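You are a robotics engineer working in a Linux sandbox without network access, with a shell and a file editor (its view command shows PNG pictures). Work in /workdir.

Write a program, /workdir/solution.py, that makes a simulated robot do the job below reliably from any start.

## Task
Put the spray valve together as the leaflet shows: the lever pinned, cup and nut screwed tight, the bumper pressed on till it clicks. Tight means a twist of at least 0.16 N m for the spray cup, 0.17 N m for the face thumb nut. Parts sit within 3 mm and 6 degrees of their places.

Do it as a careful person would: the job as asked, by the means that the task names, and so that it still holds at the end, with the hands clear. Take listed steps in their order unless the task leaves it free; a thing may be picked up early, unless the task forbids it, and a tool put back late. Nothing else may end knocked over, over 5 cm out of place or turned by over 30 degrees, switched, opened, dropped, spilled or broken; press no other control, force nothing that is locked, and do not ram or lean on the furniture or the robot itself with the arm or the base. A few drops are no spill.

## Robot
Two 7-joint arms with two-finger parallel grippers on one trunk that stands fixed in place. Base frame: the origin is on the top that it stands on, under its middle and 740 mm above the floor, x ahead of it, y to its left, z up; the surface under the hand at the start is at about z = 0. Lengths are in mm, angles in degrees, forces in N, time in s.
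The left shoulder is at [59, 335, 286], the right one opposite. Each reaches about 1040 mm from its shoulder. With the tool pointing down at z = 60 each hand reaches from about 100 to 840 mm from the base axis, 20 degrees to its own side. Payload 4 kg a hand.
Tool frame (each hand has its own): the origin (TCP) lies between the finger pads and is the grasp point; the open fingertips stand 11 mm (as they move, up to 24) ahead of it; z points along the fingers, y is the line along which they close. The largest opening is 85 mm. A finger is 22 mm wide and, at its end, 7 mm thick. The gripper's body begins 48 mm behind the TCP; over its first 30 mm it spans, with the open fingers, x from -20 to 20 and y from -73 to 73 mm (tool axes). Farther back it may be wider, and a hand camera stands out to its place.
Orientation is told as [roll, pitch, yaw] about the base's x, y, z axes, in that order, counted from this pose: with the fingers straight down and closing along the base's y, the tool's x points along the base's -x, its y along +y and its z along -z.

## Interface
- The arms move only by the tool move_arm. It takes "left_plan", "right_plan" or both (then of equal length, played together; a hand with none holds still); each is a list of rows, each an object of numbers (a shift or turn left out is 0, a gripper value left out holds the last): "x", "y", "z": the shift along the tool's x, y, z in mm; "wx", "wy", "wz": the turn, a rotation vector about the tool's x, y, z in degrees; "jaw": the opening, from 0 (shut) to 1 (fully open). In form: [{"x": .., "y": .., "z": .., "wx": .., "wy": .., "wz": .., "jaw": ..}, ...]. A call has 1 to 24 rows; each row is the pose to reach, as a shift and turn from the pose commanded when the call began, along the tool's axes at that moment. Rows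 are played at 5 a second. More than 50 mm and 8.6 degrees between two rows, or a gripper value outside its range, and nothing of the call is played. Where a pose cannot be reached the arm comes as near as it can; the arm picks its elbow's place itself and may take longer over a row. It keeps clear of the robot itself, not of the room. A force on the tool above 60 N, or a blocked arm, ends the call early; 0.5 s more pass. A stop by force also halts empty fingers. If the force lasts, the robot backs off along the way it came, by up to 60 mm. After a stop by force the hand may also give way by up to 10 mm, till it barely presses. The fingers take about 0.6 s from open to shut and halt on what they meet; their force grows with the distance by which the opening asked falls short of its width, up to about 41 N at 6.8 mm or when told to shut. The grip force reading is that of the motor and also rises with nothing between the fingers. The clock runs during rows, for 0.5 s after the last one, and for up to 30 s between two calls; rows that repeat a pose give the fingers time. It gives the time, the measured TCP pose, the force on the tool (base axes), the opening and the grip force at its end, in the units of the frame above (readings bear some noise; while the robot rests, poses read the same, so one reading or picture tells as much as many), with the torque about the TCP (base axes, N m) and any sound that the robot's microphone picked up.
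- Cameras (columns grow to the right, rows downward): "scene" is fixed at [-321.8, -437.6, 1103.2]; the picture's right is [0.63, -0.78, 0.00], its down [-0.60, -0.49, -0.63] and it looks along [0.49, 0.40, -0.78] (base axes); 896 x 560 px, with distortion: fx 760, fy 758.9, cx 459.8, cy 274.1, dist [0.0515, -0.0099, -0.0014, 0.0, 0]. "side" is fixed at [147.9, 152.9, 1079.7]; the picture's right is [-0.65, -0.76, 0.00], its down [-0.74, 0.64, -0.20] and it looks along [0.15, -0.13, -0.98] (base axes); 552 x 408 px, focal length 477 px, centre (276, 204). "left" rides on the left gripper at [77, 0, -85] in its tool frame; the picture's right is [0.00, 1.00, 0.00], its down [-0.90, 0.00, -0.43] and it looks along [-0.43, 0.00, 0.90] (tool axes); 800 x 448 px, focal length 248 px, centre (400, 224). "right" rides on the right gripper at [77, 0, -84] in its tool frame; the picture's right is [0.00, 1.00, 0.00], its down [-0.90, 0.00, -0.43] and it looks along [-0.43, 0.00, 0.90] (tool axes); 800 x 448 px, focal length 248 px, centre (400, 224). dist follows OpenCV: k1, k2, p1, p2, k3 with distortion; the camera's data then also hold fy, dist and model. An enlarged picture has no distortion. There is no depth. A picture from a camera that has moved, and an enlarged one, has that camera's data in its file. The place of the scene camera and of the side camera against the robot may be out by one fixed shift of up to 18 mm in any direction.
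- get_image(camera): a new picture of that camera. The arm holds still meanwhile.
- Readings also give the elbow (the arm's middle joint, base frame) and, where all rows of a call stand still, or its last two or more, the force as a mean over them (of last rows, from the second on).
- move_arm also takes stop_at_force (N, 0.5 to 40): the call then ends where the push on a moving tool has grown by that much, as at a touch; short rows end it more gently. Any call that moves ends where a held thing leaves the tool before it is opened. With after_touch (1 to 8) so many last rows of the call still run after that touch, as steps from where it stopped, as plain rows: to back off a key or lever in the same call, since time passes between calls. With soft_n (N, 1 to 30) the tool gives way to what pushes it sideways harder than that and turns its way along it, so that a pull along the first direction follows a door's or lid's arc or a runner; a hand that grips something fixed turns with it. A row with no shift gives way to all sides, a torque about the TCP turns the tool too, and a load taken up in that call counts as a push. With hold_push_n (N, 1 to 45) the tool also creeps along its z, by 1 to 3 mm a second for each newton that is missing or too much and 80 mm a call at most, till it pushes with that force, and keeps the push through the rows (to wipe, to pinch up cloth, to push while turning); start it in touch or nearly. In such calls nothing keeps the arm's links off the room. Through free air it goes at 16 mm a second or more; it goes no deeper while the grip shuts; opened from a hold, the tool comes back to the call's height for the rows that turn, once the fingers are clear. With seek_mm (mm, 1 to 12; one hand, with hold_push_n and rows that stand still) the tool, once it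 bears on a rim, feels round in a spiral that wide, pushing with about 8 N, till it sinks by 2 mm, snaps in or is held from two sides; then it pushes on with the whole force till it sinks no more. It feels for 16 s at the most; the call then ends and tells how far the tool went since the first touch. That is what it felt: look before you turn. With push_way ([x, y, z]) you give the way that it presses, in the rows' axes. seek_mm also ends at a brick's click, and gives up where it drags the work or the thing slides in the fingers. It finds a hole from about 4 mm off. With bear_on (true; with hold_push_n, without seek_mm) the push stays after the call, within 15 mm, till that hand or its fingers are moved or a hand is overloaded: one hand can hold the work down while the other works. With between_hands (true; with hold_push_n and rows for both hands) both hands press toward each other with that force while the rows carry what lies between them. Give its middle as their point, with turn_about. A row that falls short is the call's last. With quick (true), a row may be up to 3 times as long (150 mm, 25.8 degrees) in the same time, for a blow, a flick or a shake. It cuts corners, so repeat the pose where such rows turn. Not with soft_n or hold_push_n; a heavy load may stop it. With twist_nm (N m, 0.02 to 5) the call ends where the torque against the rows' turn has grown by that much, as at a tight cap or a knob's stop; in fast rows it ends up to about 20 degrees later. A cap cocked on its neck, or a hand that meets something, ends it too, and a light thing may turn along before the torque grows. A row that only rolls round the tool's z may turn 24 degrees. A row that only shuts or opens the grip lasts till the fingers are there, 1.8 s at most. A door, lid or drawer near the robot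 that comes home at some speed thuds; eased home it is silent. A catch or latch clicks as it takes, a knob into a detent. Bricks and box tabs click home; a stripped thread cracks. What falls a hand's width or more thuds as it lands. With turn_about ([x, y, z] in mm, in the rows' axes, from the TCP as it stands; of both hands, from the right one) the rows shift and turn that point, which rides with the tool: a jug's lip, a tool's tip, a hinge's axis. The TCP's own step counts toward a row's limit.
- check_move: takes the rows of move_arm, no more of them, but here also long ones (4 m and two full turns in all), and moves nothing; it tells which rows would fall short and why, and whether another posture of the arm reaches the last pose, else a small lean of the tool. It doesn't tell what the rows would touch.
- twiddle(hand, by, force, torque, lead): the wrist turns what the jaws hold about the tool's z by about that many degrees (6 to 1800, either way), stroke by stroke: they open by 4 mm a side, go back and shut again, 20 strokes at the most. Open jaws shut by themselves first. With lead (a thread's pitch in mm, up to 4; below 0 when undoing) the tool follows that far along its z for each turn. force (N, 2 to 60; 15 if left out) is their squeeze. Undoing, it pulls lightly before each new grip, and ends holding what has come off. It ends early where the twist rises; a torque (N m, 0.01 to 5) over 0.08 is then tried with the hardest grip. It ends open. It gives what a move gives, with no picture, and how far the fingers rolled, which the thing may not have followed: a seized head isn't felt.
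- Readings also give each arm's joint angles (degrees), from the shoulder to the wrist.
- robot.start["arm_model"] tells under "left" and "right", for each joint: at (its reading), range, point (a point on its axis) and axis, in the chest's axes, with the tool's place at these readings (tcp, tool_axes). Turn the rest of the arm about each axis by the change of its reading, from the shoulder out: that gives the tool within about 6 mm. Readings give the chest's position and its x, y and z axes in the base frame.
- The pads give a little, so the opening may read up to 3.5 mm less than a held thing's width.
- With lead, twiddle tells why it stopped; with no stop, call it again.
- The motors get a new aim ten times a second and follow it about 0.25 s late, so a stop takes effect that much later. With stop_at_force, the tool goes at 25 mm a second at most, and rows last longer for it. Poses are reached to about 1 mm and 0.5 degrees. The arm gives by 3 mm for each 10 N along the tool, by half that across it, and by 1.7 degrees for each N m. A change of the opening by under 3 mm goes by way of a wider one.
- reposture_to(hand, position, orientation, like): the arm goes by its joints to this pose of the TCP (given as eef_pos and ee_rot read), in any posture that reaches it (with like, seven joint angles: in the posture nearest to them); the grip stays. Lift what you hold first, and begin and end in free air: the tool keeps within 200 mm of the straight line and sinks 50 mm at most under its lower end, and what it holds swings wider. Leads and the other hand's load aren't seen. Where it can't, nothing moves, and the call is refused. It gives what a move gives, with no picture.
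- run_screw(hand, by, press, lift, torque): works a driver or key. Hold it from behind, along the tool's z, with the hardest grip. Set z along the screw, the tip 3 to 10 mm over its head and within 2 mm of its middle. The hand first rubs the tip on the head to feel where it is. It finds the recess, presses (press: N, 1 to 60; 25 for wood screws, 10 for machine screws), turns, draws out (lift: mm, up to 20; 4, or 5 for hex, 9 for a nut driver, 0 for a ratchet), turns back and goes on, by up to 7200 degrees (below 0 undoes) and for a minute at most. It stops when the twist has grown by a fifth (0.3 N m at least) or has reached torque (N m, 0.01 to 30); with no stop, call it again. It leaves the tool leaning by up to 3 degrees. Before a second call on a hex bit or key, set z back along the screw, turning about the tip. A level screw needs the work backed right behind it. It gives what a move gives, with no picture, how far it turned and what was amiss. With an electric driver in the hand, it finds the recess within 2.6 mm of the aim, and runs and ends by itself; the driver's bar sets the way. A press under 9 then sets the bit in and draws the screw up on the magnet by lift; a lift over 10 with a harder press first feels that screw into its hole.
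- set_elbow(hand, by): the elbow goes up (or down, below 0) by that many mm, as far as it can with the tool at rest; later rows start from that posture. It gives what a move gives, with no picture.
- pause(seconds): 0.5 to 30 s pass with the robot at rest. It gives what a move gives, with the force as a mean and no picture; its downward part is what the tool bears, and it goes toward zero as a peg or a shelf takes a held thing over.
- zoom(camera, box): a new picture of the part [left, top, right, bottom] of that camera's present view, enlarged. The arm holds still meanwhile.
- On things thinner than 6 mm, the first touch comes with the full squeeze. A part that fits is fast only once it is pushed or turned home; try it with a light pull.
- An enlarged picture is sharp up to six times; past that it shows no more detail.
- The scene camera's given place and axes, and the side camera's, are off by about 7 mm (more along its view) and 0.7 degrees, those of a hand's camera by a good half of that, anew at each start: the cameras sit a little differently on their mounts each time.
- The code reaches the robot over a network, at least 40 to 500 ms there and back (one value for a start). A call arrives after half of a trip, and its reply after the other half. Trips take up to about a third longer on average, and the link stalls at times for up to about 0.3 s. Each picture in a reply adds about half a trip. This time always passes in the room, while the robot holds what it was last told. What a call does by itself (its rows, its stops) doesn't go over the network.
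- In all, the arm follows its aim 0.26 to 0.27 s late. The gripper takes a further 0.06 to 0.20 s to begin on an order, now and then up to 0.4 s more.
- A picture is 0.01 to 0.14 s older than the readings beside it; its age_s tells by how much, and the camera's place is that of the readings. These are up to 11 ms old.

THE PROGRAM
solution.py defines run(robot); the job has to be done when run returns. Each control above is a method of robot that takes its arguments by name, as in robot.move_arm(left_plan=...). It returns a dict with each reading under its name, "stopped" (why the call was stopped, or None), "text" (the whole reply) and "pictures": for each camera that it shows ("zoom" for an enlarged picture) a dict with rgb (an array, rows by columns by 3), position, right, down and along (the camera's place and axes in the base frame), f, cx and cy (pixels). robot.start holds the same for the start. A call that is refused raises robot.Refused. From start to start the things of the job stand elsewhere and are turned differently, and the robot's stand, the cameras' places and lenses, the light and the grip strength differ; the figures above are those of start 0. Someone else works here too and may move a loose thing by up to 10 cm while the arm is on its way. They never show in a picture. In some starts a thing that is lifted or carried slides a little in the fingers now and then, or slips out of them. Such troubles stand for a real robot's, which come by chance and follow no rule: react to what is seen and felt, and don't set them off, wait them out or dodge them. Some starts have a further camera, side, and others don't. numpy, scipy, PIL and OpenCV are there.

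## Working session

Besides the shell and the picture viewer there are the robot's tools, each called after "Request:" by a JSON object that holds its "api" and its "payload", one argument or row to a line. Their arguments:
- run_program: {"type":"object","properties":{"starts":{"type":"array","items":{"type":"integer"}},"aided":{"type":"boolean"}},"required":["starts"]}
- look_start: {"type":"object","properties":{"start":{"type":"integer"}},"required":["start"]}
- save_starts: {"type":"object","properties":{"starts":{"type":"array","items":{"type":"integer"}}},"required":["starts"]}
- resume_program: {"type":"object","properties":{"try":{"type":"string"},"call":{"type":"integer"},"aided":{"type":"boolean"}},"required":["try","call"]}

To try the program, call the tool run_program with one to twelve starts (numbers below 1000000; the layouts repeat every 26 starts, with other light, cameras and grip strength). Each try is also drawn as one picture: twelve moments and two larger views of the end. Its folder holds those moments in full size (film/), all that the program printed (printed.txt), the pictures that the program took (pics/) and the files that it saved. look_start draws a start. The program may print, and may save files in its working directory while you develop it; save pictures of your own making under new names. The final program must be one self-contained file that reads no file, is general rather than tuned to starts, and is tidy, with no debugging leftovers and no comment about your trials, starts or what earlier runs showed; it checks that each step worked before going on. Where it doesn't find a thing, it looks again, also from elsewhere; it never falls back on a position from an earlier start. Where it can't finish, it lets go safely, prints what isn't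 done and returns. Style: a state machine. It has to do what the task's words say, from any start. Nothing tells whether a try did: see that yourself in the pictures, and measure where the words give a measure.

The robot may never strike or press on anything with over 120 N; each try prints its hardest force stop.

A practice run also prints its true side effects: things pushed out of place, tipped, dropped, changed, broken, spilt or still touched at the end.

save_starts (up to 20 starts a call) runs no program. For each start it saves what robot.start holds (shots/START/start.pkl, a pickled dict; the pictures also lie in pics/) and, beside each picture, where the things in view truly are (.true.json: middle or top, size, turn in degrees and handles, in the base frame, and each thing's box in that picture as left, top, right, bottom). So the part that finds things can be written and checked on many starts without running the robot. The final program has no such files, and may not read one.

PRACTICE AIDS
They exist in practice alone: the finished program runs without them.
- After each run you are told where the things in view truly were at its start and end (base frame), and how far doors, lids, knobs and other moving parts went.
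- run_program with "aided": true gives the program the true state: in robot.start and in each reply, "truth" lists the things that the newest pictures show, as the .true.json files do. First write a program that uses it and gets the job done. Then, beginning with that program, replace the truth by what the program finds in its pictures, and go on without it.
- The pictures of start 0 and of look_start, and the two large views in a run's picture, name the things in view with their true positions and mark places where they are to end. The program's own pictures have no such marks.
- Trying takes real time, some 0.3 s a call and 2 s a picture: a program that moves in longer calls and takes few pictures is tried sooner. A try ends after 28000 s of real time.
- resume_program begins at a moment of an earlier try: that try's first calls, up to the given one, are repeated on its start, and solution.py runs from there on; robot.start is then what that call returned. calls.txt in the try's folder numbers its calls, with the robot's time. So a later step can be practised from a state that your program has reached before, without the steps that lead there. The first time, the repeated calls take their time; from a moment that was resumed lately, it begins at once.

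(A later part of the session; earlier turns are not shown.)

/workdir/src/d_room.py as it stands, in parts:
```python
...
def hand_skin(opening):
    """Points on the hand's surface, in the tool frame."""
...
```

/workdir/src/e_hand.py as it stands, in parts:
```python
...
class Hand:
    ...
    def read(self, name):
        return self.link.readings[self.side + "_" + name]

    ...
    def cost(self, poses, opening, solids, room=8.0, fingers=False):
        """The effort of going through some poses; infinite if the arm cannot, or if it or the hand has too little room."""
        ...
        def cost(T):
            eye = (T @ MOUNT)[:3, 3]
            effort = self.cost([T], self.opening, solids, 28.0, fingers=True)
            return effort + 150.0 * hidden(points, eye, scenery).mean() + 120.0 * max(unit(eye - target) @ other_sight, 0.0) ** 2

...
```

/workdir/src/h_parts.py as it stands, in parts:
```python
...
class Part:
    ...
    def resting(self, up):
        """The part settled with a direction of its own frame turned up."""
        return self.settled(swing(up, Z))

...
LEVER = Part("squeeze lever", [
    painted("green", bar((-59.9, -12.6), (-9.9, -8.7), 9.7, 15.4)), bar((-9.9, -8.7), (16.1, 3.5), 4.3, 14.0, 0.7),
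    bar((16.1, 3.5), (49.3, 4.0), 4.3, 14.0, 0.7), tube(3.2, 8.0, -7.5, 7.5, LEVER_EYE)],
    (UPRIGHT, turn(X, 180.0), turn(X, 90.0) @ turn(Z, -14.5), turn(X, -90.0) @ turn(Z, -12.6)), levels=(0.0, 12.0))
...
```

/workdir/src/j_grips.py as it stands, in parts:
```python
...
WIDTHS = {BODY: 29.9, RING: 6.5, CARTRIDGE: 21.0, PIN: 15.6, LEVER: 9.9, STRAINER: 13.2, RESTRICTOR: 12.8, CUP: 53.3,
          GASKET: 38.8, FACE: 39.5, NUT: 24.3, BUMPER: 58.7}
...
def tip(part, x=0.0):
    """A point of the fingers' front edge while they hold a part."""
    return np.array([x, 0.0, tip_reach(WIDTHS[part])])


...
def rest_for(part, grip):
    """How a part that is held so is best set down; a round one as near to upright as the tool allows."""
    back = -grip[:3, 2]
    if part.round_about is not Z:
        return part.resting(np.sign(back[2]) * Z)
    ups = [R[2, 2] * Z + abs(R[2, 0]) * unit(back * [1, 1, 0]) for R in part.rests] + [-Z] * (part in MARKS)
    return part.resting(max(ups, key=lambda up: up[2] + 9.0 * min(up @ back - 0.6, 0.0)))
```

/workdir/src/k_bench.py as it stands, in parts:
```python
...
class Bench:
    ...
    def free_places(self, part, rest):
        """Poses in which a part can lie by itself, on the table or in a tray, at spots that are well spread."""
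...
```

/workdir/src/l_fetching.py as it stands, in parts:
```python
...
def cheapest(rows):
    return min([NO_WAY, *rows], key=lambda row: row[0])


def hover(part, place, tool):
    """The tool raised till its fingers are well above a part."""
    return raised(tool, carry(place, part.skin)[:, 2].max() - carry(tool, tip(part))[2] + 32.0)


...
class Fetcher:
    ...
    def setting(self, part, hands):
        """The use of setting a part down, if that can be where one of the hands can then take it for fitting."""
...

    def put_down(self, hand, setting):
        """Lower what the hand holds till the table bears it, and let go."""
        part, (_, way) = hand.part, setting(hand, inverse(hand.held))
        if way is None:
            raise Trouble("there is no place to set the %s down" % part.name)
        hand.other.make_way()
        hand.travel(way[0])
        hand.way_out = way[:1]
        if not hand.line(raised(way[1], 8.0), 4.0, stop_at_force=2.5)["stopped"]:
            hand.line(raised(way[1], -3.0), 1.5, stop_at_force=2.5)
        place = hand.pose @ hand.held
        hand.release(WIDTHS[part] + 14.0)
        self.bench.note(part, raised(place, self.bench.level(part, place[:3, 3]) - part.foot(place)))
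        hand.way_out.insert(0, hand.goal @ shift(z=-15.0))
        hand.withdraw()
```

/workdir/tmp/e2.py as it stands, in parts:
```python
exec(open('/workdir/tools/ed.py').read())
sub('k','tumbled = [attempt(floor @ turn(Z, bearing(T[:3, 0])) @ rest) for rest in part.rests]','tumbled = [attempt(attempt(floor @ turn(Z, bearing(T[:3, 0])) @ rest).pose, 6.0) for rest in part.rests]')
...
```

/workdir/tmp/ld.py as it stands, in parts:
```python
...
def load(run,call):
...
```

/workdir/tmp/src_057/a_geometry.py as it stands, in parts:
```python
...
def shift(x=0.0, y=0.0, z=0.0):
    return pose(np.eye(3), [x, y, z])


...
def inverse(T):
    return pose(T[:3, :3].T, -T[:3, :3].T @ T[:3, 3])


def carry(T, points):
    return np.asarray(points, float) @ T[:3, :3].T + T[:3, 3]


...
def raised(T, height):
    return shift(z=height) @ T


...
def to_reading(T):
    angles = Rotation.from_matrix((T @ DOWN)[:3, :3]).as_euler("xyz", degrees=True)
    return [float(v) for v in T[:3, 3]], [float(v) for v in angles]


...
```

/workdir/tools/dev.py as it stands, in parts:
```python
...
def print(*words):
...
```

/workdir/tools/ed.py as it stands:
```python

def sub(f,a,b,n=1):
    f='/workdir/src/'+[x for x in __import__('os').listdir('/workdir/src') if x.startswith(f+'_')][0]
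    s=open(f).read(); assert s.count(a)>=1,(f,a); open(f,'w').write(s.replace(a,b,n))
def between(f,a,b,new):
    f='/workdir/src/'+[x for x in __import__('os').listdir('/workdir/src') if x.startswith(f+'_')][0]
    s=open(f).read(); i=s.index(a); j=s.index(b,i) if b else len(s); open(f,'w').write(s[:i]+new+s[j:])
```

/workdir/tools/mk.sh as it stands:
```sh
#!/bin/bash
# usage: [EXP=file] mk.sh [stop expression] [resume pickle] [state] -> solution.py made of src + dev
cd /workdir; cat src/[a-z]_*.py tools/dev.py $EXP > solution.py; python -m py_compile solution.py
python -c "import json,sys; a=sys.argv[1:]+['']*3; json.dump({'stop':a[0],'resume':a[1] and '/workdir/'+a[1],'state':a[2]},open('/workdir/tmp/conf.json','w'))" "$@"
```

Request:
{"api": "run_program", "payload": {
  "starts": [19,20,3,12],
  "aided": true
}}

```text
start 19: the program ran to its end; ended at 553 s after 182 calls; force stops 0; side effects: sprayer lever is still touched; picture: runs/058_start19/film.png
truly, at the start (base frame, mm): spray valve body middle [226.0, 195.0, 90.0], turned 136.0 degrees; hold-open ring middle [350.0, 499.0, 15.0], turned -89.0 degrees; valve cartridge middle [231.0, 380.0, 19.0], turned 1.0 degrees; squeeze lever middle [308.0, -79.0, 20.0], turned -90.0 degrees; pivot pin middle [236.0, 488.0, 18.0], turned -89.0 degrees; mesh strainer middle [378.0, 606.0, 7.0], turned -30.0 degrees; flow restrictor middle [272.0, 451.0, 9.0], turned -43.0 degrees; face gasket middle [330.0, -190.0, 15.0], turned -90.0 degrees; spray face middle [424.0, -137.0, 10.0], turned -143.0 degrees; spray cup middle [430.0, -38.0, 27.0], turned -9.0 degrees; face thumb nut middle [85.0, -68.0, 8.0], turned 141.0 degrees; rubber bumper middle [449.0, 383.0, 15.0], turned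 77.0 degrees; grey parts tray middle [340.0, -135.0, 7.0], turned -90.0 degrees; spray valve leaflet middle [625.0, 160.0, 133.0], turned -90.0 degrees; grey parts tray middle [321.0, 439.0, 9.0], turned -89.0 degrees; red tape gun middle [249.0, 860.0, 29.0], turned 0.0 degrees
truly, at the end (base frame, mm): spray valve body middle [339.0, 98.0, 90.0], turned 6.0 degrees; hold-open ring middle [350.0, 499.0, 15.0], turned -89.0 degrees; valve cartridge middle [231.0, 380.0, 19.0], turned 1.0 degrees; squeeze lever middle [397.0, 498.0, 348.0], turned -94.0 degrees; pivot pin middle [236.0, 488.0, 18.0], turned -89.0 degrees; mesh strainer middle [378.0, 606.0, 7.0], turned -30.0 degrees; flow restrictor middle [272.0, 451.0, 9.0], turned -43.0 degrees; face gasket middle [330.0, -190.0, 15.0], turned -90.0 degrees; spray face middle [424.0, -137.0, 10.0], turned -143.0 degrees; spray cup middle [430.0, -38.0, 27.0], turned -9.0 degrees; face thumb nut middle [85.0, -68.0, 8.0], turned 141.0 degrees; rubber bumper middle [449.0, 383.0, 15.0], turned 77.0 degrees; grey parts tray middle [321.0, 439.0, 9.0], turned -89.0 degrees
Not done: pivot pin, squeeze lever

start 20: the program ran to its end; ended at 155 s after 63 calls; force stops 0; side effects: none; picture: runs/058_start20/film.png
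truly, at the start (base frame, mm): spray valve body middle [391.0, 54.0, 90.0], turned -79.0 degrees; hold-open ring middle [370.0, 415.0, 15.0], turned -90.0 degrees; valve cartridge middle [249.0, 298.0, 19.0], turned 0.0 degrees; squeeze lever middle [308.0, -179.0, 20.0], turned -90.0 degrees; pivot pin middle [256.0, 405.0, 18.0], turned -90.0 degrees; mesh strainer middle [183.0, 472.0, 11.0], turned 12.0 degrees; flow restrictor middle [316.0, 260.0, 9.0], turned -180.0 degrees; face gasket middle [330.0, -290.0, 15.0], turned -90.0 degrees; spray face middle [263.0, -308.0, 10.0], turned 135.0 degrees; spray cup middle [195.0, -228.0, 27.0], turned 68.0 degrees; face thumb nut middle [202.0, -313.0, 12.0], turned -56.0 degrees; rubber bumper middle [233.0, 193.0, 11.0], turned -44.0 degrees; spray valve leaflet middle [626.0, 86.0, 133.0], turned -90.0 degrees; grey parts tray middle [340.0, -235.0, 7.0], turned -90.0 degrees; grey parts tray middle [340.0, 355.0, 9.0], turned -90.0 degrees
truly, at the end (base frame, mm): spray valve body middle [391.0, 54.0, 90.0], turned -79.0 degrees; hold-open ring middle [370.0, 415.0, 15.0], turned -90.0 degrees; valve cartridge middle [249.0, 297.0, 19.0], turned 0.0 degrees; squeeze lever middle [308.0, -179.0, 20.0], turned -90.0 degrees; pivot pin middle [256.0, 405.0, 18.0], turned -90.0 degrees; mesh strainer middle [392.0, 54.0, 163.0], turned -107.0 degrees; flow restrictor middle [316.0, 260.0, 9.0], turned -180.0 degrees; face gasket middle [330.0, -290.0, 15.0], turned -90.0 degrees; spray face middle [263.0, -308.0, 10.0], turned 135.0 degrees; spray cup middle [195.0, -228.0, 27.0], turned 68.0 degrees; face thumb nut middle [202.0, -313.0, 12.0], turned -56.0 degrees; rubber bumper middle [233.0, 193.0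, 11.0], turned -44.0 degrees; grey parts tray middle [340.0, 355.0, 9.0], turned -90.0 degrees
truly, parts that move: brown carton right wall turns from 90 (shut) to 0 (open) degrees: 2 at the start, 2 to 2 on the way, 2 at the end; brown carton right bottom flap turns from 90 (shut) to 0 (open) degrees: -0 at the start, -0 to -0 on the way, -0 at the end
The spray valve is put together.

start 3: the program ran to its end; ended at 470 s after 157 calls; force stops 0; side effects: sprayer lever is still touched; picture: runs/058_start3/film.png
truly, at the start (base frame, mm): spray valve body middle [396.0, 88.0, 90.0], turned -174.0 degrees; hold-open ring middle [406.0, 488.0, 15.0], turned -97.0 degrees; valve cartridge middle [272.0, 387.0, 19.0], turned -7.0 degrees; squeeze lever middle [358.0, -129.0, 20.0], turned -90.0 degrees; pivot pin middle [292.0, 492.0, 18.0], turned -97.0 degrees; mesh strainer middle [287.0, 139.0, 7.0], turned -94.0 degrees; flow restrictor middle [260.0, 215.0, 5.0], turned 118.0 degrees; face gasket middle [380.0, -240.0, 15.0], turned -90.0 degrees; spray face middle [256.0, -173.0, 10.0], turned 8.0 degrees; spray cup middle [473.0, -186.0, 27.0], turned 116.0 degrees; face thumb nut middle [492.0, -26.0, 8.0], turned -120.0 degrees; rubber bumper middle [397.0, 248.0, 11.0], turned -166.0 degrees; grey parts tray middle [390.0, -185.0, 7.0], turned -90.0 degrees; spray valve leaflet middle [672.0, 120.0, 133.0], turned -90.0 degrees; grey parts tray middle [369.0, 432.0, 9.0], turned -97.0 degrees
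truly, at the end (base frame, mm): spray valve body middle [402.0, 100.0, 90.0], turned -8.0 degrees; hold-open ring middle [406.0, 488.0, 15.0], turned -97.0 degrees; valve cartridge middle [272.0, 387.0, 19.0], turned -7.0 degrees; squeeze lever middle [398.0, 498.0, 358.0], turned -95.0 degrees; pivot pin middle [292.0, 492.0, 18.0], turned -97.0 degrees; mesh strainer middle [287.0, 139.0, 7.0], turned -94.0 degrees; flow restrictor middle [260.0, 215.0, 5.0], turned 118.0 degrees; face gasket middle [380.0, -240.0, 15.0], turned -90.0 degrees; spray face middle [256.0, -173.0, 10.0], turned 8.0 degrees; spray cup middle [473.0, -186.0, 27.0], turned 116.0 degrees; face thumb nut middle [492.0, -26.0, 8.0], turned -120.0 degrees; rubber bumper middle [397.0, 248.0, 11.0], turned -166.0 degrees; grey parts tray middle [369.0, 432.0, 9.0], turned -97.0 degrees
Not done: pivot pin, squeeze lever

start 12: the program ran to its end; ended at 529 s after 184 calls; force stops 0; side effects: sprayer lever is still touched; picture: runs/058_start12/film.png
truly, at the start (base frame, mm): spray valve body middle [468.0, 110.0, 90.0], turned -107.0 degrees; hold-open ring middle [412.0, 562.0, 15.0], turned -98.0 degrees; valve cartridge middle [277.0, 462.0, 19.0], turned -8.0 degrees; squeeze lever middle [357.0, -79.0, 20.0], turned -90.0 degrees; pivot pin middle [298.0, 567.0, 18.0], turned -98.0 degrees; mesh strainer middle [299.0, 154.0, 7.0], turned -110.0 degrees; flow restrictor middle [258.0, 226.0, 5.0], turned -10.0 degrees; face gasket middle [380.0, -190.0, 15.0], turned -90.0 degrees; spray face middle [300.0, 67.0, 6.0], turned 162.0 degrees; spray cup middle [241.0, -243.0, 27.0], turned 16.0 degrees; face thumb nut middle [514.0, -132.0, 12.0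], turned 178.0 degrees; rubber bumper middle [358.0, 284.0, 11.0], turned -155.0 degrees; spray valve leaflet middle [675.0, 160.0, 133.0], turned -90.0 degrees; grey parts tray middle [390.0, -135.0, 7.0], turned -90.0 degrees
truly, at the end (base frame, mm): spray valve body middle [402.0, 100.0, 90.0], turned -3.0 degrees; hold-open ring middle [412.0, 562.0, 15.0], turned -98.0 degrees; valve cartridge middle [277.0, 462.0, 19.0], turned -8.0 degrees; squeeze lever middle [398.0, 497.0, 358.0], turned -95.0 degrees; pivot pin middle [298.0, 567.0, 18.0], turned -98.0 degrees; mesh strainer middle [299.0, 154.0, 7.0], turned -110.0 degrees; flow restrictor middle [258.0, 226.0, 5.0], turned -10.0 degrees; face gasket middle [380.0, -190.0, 15.0], turned -90.0 degrees; spray face middle [470.0, -76.0, 10.0], turned 103.0 degrees; spray cup middle [241.0, -243.0, 27.0], turned 16.0 degrees; face thumb nut middle [514.0, -132.0, 12.0], turned 178.0 degrees; rubber bumper middle [358.0, 284.0, 11.0], turned -155.0 degrees; grey parts tray middle [375.0, 507.0, 9.0], turned -98.0 degrees
Not done: pivot pin, squeeze lever
```

```bash
cd /workdir; for s in 19 3 12 20; do echo == $s; awk '/^#[0-9]+ /{n=$1} /^In |^SPOILT|^STATE|FIND|PLAN/{print n,$0}' runs/058_start$s/log.txt | cut -c1-190; done
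```

```text
== 19
 STATE calibrate valve body call=0 t=0 real=0 
#2 STATE survey valve body call=2 t=0 real=10 
#14 STATE stand_body valve body call=14 t=24 real=93 
#14 STATE stand_body valve body call=14 t=24 real=93 
#14   PLAN valve body right cost=26 cam=136 open=55 tcp=[226.4,194.7,140.0] (0.0s)
#20   PLAN valve body right cost=13 cam=136 open=55 tcp=[227.4,194.9,140.0] (0.0s)
#30   PLAN valve body right cost=4 cam=51 open=55 tcp=[229.9,191.8,140.0] (0.1s)
#34   PLAN valve body right cost=3 cam=51 open=55 tcp=[229.8,191.7,140.0] (0.0s)
#45   PLAN valve body right cost=4 cam=50 open=55 tcp=[307.0,126.3,140.0] (0.0s)
#49   PLAN valve body right cost=3 cam=50 open=55 tcp=[306.9,126.3,140.0] (0.0s)
#59   PLAN squeeze lever left cost=15 cam=5 open=23 tcp=[270.1,-90.2,38.0] (0.0s)
#66   PLAN squeeze lever left cost=2 cam=5 open=23 tcp=[270.0,-90.1,38.0] (0.0s)
#77 In stand_body: there is no place to set the squeeze lever down
#77 STATE recover pivot pin call=77 t=186 real=359 
#78 STATE survey pivot pin call=78 t=195 real=375 
#90   FIND rubber bumper 0.18 [451,386,15] truth ([449.0, 383.0, 15.0], 0)
#90 STATE stand_body valve body call=90 t=210 real=436 
#90 STATE pin_lever pivot pin call=90 t=210 real=436 
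#90 In pin_lever: there is no place to set the squeeze lever down
#90 STATE recover pivot pin call=90 t=210 real=442 
#92 STATE survey pivot pin call=92 t=245 real=493 
#104   FIND rubber bumper 0.20 [502,229,28] truth ([449.0, 383.0, 15.0], 0)
#104 STATE stand_body valve body call=104 t=260 real=554 
#104 STATE pin_lever pivot pin call=104 t=260 real=554 
#104 In pin_lever: there is no place to set the squeeze lever down
#104 STATE recover pivot pin call=104 t=260 real=561 
#106 STATE survey pivot pin call=106 t=299 real=616 
#118   FIND rubber bumper 0.15 [448,387,15] truth ([449.0, 383.0, 15.0], 0)
#121 STATE stand_body valve body call=121 t=314 real=702 
#121 STATE pin_lever pivot pin call=121 t=314 real=702 
#121 In pin_lever: there is no place to set the squeeze lever down
#121 STATE recover pivot pin call=121 t=314 real=710 
#123 STATE survey pivot pin call=123 t=352 real=744 
#135   FIND rubber bumper 0.16 [448,387,15] truth ([449.0, 383.0, 15.0], 0)
#135 STATE stand_body valve body call=135 t=367 real=798 
#135 STATE pin_lever pivot pin call=135 t=367 real=798 
#135 In pin_lever: there is no place to set the squeeze lever down
#135 STATE recover pivot pin call=135 t=367 real=803 
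#137 STATE survey pivot pin call=137 t=400 real=848 
#149   FIND rubber bumper 0.16 [447,387,15] truth ([449.0, 383.0, 15.0], 0)
#152 STATE stand_body valve body call=152 t=415 real=913 
#152 STATE pin_lever pivot pin call=152 t=415 real=913 
#152 In pin_lever: there is no place to set the squeeze lever down
#152 STATE recover pivot pin call=152 t=415 real=918 
#154 STATE survey pivot pin call=154 t=452 real=941 
#166   FIND rubber bumper 0.16 [448,388,15] truth ([449.0, 383.0, 15.0], 0)
#166   FIND pivot pin 0.30 [206,483,12] truth ([236.0, 488.0, 18.0], 90)
#166 STATE stand_body valve body call=166 t=467 real=987 
#166 STATE pin_lever pivot pin call=166 t=467 real=987 
#166 In pin_lever: there is no place to set the squeeze lever down
#166 STATE recover pivot pin call=166 t=467 real=994 
#168 STATE survey pivot pin call=168 t=502 real=1026 
#180   FIND rubber bumper 0.15 [449,387,15] truth ([449.0, 383.0, 15.0], 0)
#180 STATE stand_body valve body call=180 t=517 real=1074 
#180 STATE pin_lever pivot pin call=180 t=517 real=1074 
#180 In pin_lever: there is no place to set the squeeze lever down
#180 STATE finish pivot pin call=180 t=517 real=1079 
#182 In finish: there is no place to set the squeeze lever down
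#182 STATE finish pivot pin call=182 t=553 real=1119 
== 3
 STATE calibrate valve body call=0 t=0 real=0 
#2 STATE survey valve body call=2 t=0 real=10 
#14 STATE stand_body valve body call=14 t=13 real=75 
#14 STATE stand_body valve body call=14 t=13 real=75 
#14   PLAN valve body left cost=14 cam=-174 open=55 tcp=[396.4,88.0,140.0] (0.0s)
#20   PLAN valve body left cost=8 cam=-174 open=55 tcp=[396.1,87.6,140.0] (0.0s)
#31   PLAN valve body left cost=4 cam=-79 open=55 tcp=[396.9,86.3,140.0] (0.0s)
#35   PLAN valve body left cost=3 cam=-79 open=55 tcp=[396.8,86.1,140.0] (0.0s)
#46   PLAN squeeze lever left cost=7 cam=5 open=23 tcp=[321.1,-140.2,38.0] (0.0s)
#51   PLAN squeeze lever left cost=2 cam=5 open=23 tcp=[320.0,-140.2,38.0] (0.0s)
#57 In stand_body: there is no place to set the squeeze lever down
#57 STATE recover pivot pin call=57 t=129 real=276 
#59 STATE survey pivot pin call=59 t=140 real=296 
#71 STATE stand_body valve body call=71 t=155 real=350 
#71 STATE pin_lever pivot pin call=71 t=155 real=350 
#71 In pin_lever: there is no place to set the squeeze lever down
#71 STATE recover pivot pin call=71 t=155 real=355 
#73 STATE survey pivot pin call=73 t=186 real=405 
#85 STATE stand_body valve body call=85 t=201 real=459 
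#85 STATE pin_lever pivot pin call=85 t=201 real=459 
#85 In pin_lever: there is no place to set the squeeze lever down
#85 STATE recover pivot pin call=85 t=201 real=465 
#87 STATE survey pivot pin call=87 t=232 real=511 
#99 STATE stand_body valve body call=99 t=246 real=563 
#99 STATE pin_lever pivot pin call=99 t=246 real=563 
#99 In pin_lever: there is no place to set the squeeze lever down
#99 STATE recover pivot pin call=99 t=246 real=567 
#101 STATE survey pivot pin call=101 t=280 real=617 
#113 STATE stand_body valve body call=113 t=294 real=670 
#113 STATE pin_lever pivot pin call=113 t=294 real=670 
#113 In pin_lever: there is no place to set the squeeze lever down
#113 STATE recover pivot pin call=113 t=294 real=677 
#115 STATE survey pivot pin call=115 t=330 real=726 
#127 STATE stand_body valve body call=127 t=343 real=778 
#127 STATE pin_lever pivot pin call=127 t=343 real=778 
#127 In pin_lever: there is no place to set the squeeze lever down
#127 STATE recover pivot pin call=127 t=343 real=784 
#129 STATE survey pivot pin call=129 t=377 real=831 
#141 STATE stand_body valve body call=141 t=391 real=882 
#141 STATE pin_lever pivot pin call=141 t=391 real=882 
#141 In pin_lever: there is no place to set the squeeze lever down
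#141 STATE recover pivot pin call=141 t=391 real=887 
#143 STATE survey pivot pin call=143 t=423 real=915 
#155 STATE stand_body valve body call=155 t=437 real=959 
#155 STATE pin_lever pivot pin call=155 t=437 real=959 
#155 In pin_lever: there is no place to set the squeeze lever down
#155 STATE finish pivot pin call=155 t=437 real=965 
#157 In finish: there is no place to set the squeeze lever down
#157 STATE finish pivot pin call=157 t=470 real=1006 
#157 In finish: there is no place to set the squeeze lever down
#157 STATE finish pivot pin call=157 t=470 real=1010 
#157 In finish: there is no place to set the squeeze lever down
== 12
 STATE calibrate valve body call=0 t=0 real=0 
#2 STATE survey valve body call=2 t=0 real=10 
#14 STATE stand_body valve body call=14 t=11 real=75 
#14 STATE stand_body valve body call=14 t=11 real=75 
#14   PLAN spray face right cost=29 cam=-120 open=56 tcp=[299.9,68.0,28.5] (5.2s)
#21   PLAN spray face right cost=21 cam=-120 open=56 tcp=[300.3,67.9,28.5] (0.1s)
#35   PLAN valve body left cost=16 cam=-108 open=55 tcp=[471.0,111.5,140.0] (0.0s)
#41   PLAN valve body left cost=8 cam=-107 open=55 tcp=[468.0,109.9,140.0] (0.0s)
#55   PLAN valve body left cost=5 cam=-81 open=55 tcp=[402.5,100.0,140.0] (0.0s)
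#59   PLAN valve body left cost=4 cam=-81 open=55 tcp=[402.3,99.9,140.0] (0.0s)
#72   PLAN squeeze lever left cost=6 cam=5 open=23 tcp=[320.6,-89.9,38.0] (0.0s)
#77   PLAN squeeze lever left cost=2 cam=5 open=23 tcp=[320.0,-89.9,38.0] (0.0s)
#84 In stand_body: there is no place to set the squeeze lever down
#84 STATE recover pivot pin call=84 t=175 real=358 
#86 STATE survey pivot pin call=86 t=185 real=375 
#98 STATE stand_body valve body call=98 t=200 real=434 
#98 STATE pin_lever pivot pin call=98 t=200 real=434 
#98 In pin_lever: there is no place to set the squeeze lever down
#98 STATE recover pivot pin call=98 t=200 real=439 
#100 STATE survey pivot pin call=100 t=232 real=489 
#112 STATE stand_body valve body call=112 t=246 real=542 
#112 STATE pin_lever pivot pin call=112 t=246 real=542 
#112 In pin_lever: there is no place to set the squeeze lever down
#112 STATE recover pivot pin call=112 t=246 real=549 
#114 STATE survey pivot pin call=114 t=281 real=600 
#126 STATE stand_body valve body call=126 t=296 real=654 
#126 STATE pin_lever pivot pin call=126 t=296 real=654 
#126 In pin_lever: there is no place to set the squeeze lever down
#126 STATE recover pivot pin call=126 t=296 real=663 
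#128 STATE survey pivot pin call=128 t=333 real=720 
#140 STATE stand_body valve body call=140 t=347 real=773 
#140 STATE pin_lever pivot pin call=140 t=347 real=773 
#140 In pin_lever: there is no place to set the squeeze lever down
#140 STATE recover pivot pin call=140 t=347 real=779 
#142 STATE survey pivot pin call=142 t=381 real=824 
#154 STATE stand_body valve body call=154 t=396 real=875 
#154 STATE pin_lever pivot pin call=154 t=396 real=875 
#154 In pin_lever: there is no place to set the squeeze lever down
#154 STATE recover pivot pin call=154 t=396 real=882 
#156 STATE survey pivot pin call=156 t=430 real=911 
#168 STATE stand_body valve body call=168 t=445 real=957 
#168 STATE pin_lever pivot pin call=168 t=445 real=957 
#168 In pin_lever: there is no place to set the squeeze lever down
#168 STATE recover pivot pin call=168 t=445 real=962 
#170 STATE survey pivot pin call=170 t=480 real=997 
#182 STATE stand_body valve body call=182 t=495 real=1040 
#182 STATE pin_lever pivot pin call=182 t=495 real=1040 
#182 In pin_lever: there is no place to set the squeeze lever down
#182 STATE finish pivot pin call=182 t=495 real=1047 
#184 In finish: there is no place to set the squeeze lever down
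#184 STATE finish pivot pin call=184 t=529 real=1082 
#184 In finish: there is no place to set the squeeze lever down
#184 STATE finish pivot pin call=184 t=529 real=1086 
#184 In finish: there is no place to set the squeeze lever down
== 20
 STATE calibrate valve body call=0 t=0 real=0 
#2 STATE survey valve body call=2 t=0 real=9 
#14 STATE stand_body valve body call=14 t=11 real=66 
#14 STATE stand_body valve body call=14 t=11 real=66 
#14 STATE drop_in mesh strainer call=14 t=11 real=67 
#14   PLAN mesh strainer left cost=306 cam=-130 open=29 tcp=[184.1,474.5,36.3] (15.6s)
#20   PLAN mesh strainer left cost=322 cam=-130 open=20 tcp=[183.4,473.6,41.2] (2.3s)
#34   PLAN mesh strainer right cost=15 cam=50 open=29 tcp=[305.4,164.7,31.8] (0.6s)
#41   PLAN mesh strainer right cost=7 cam=50 open=29 tcp=[305.7,165.8,31.7] (0.3s)
#58 STATE check_seat mesh strainer call=58 t=143 real=306 stra[0,1,163]/0
#62 STATE finish None call=62 t=146 real=315 stra[0,1,163]/0
```

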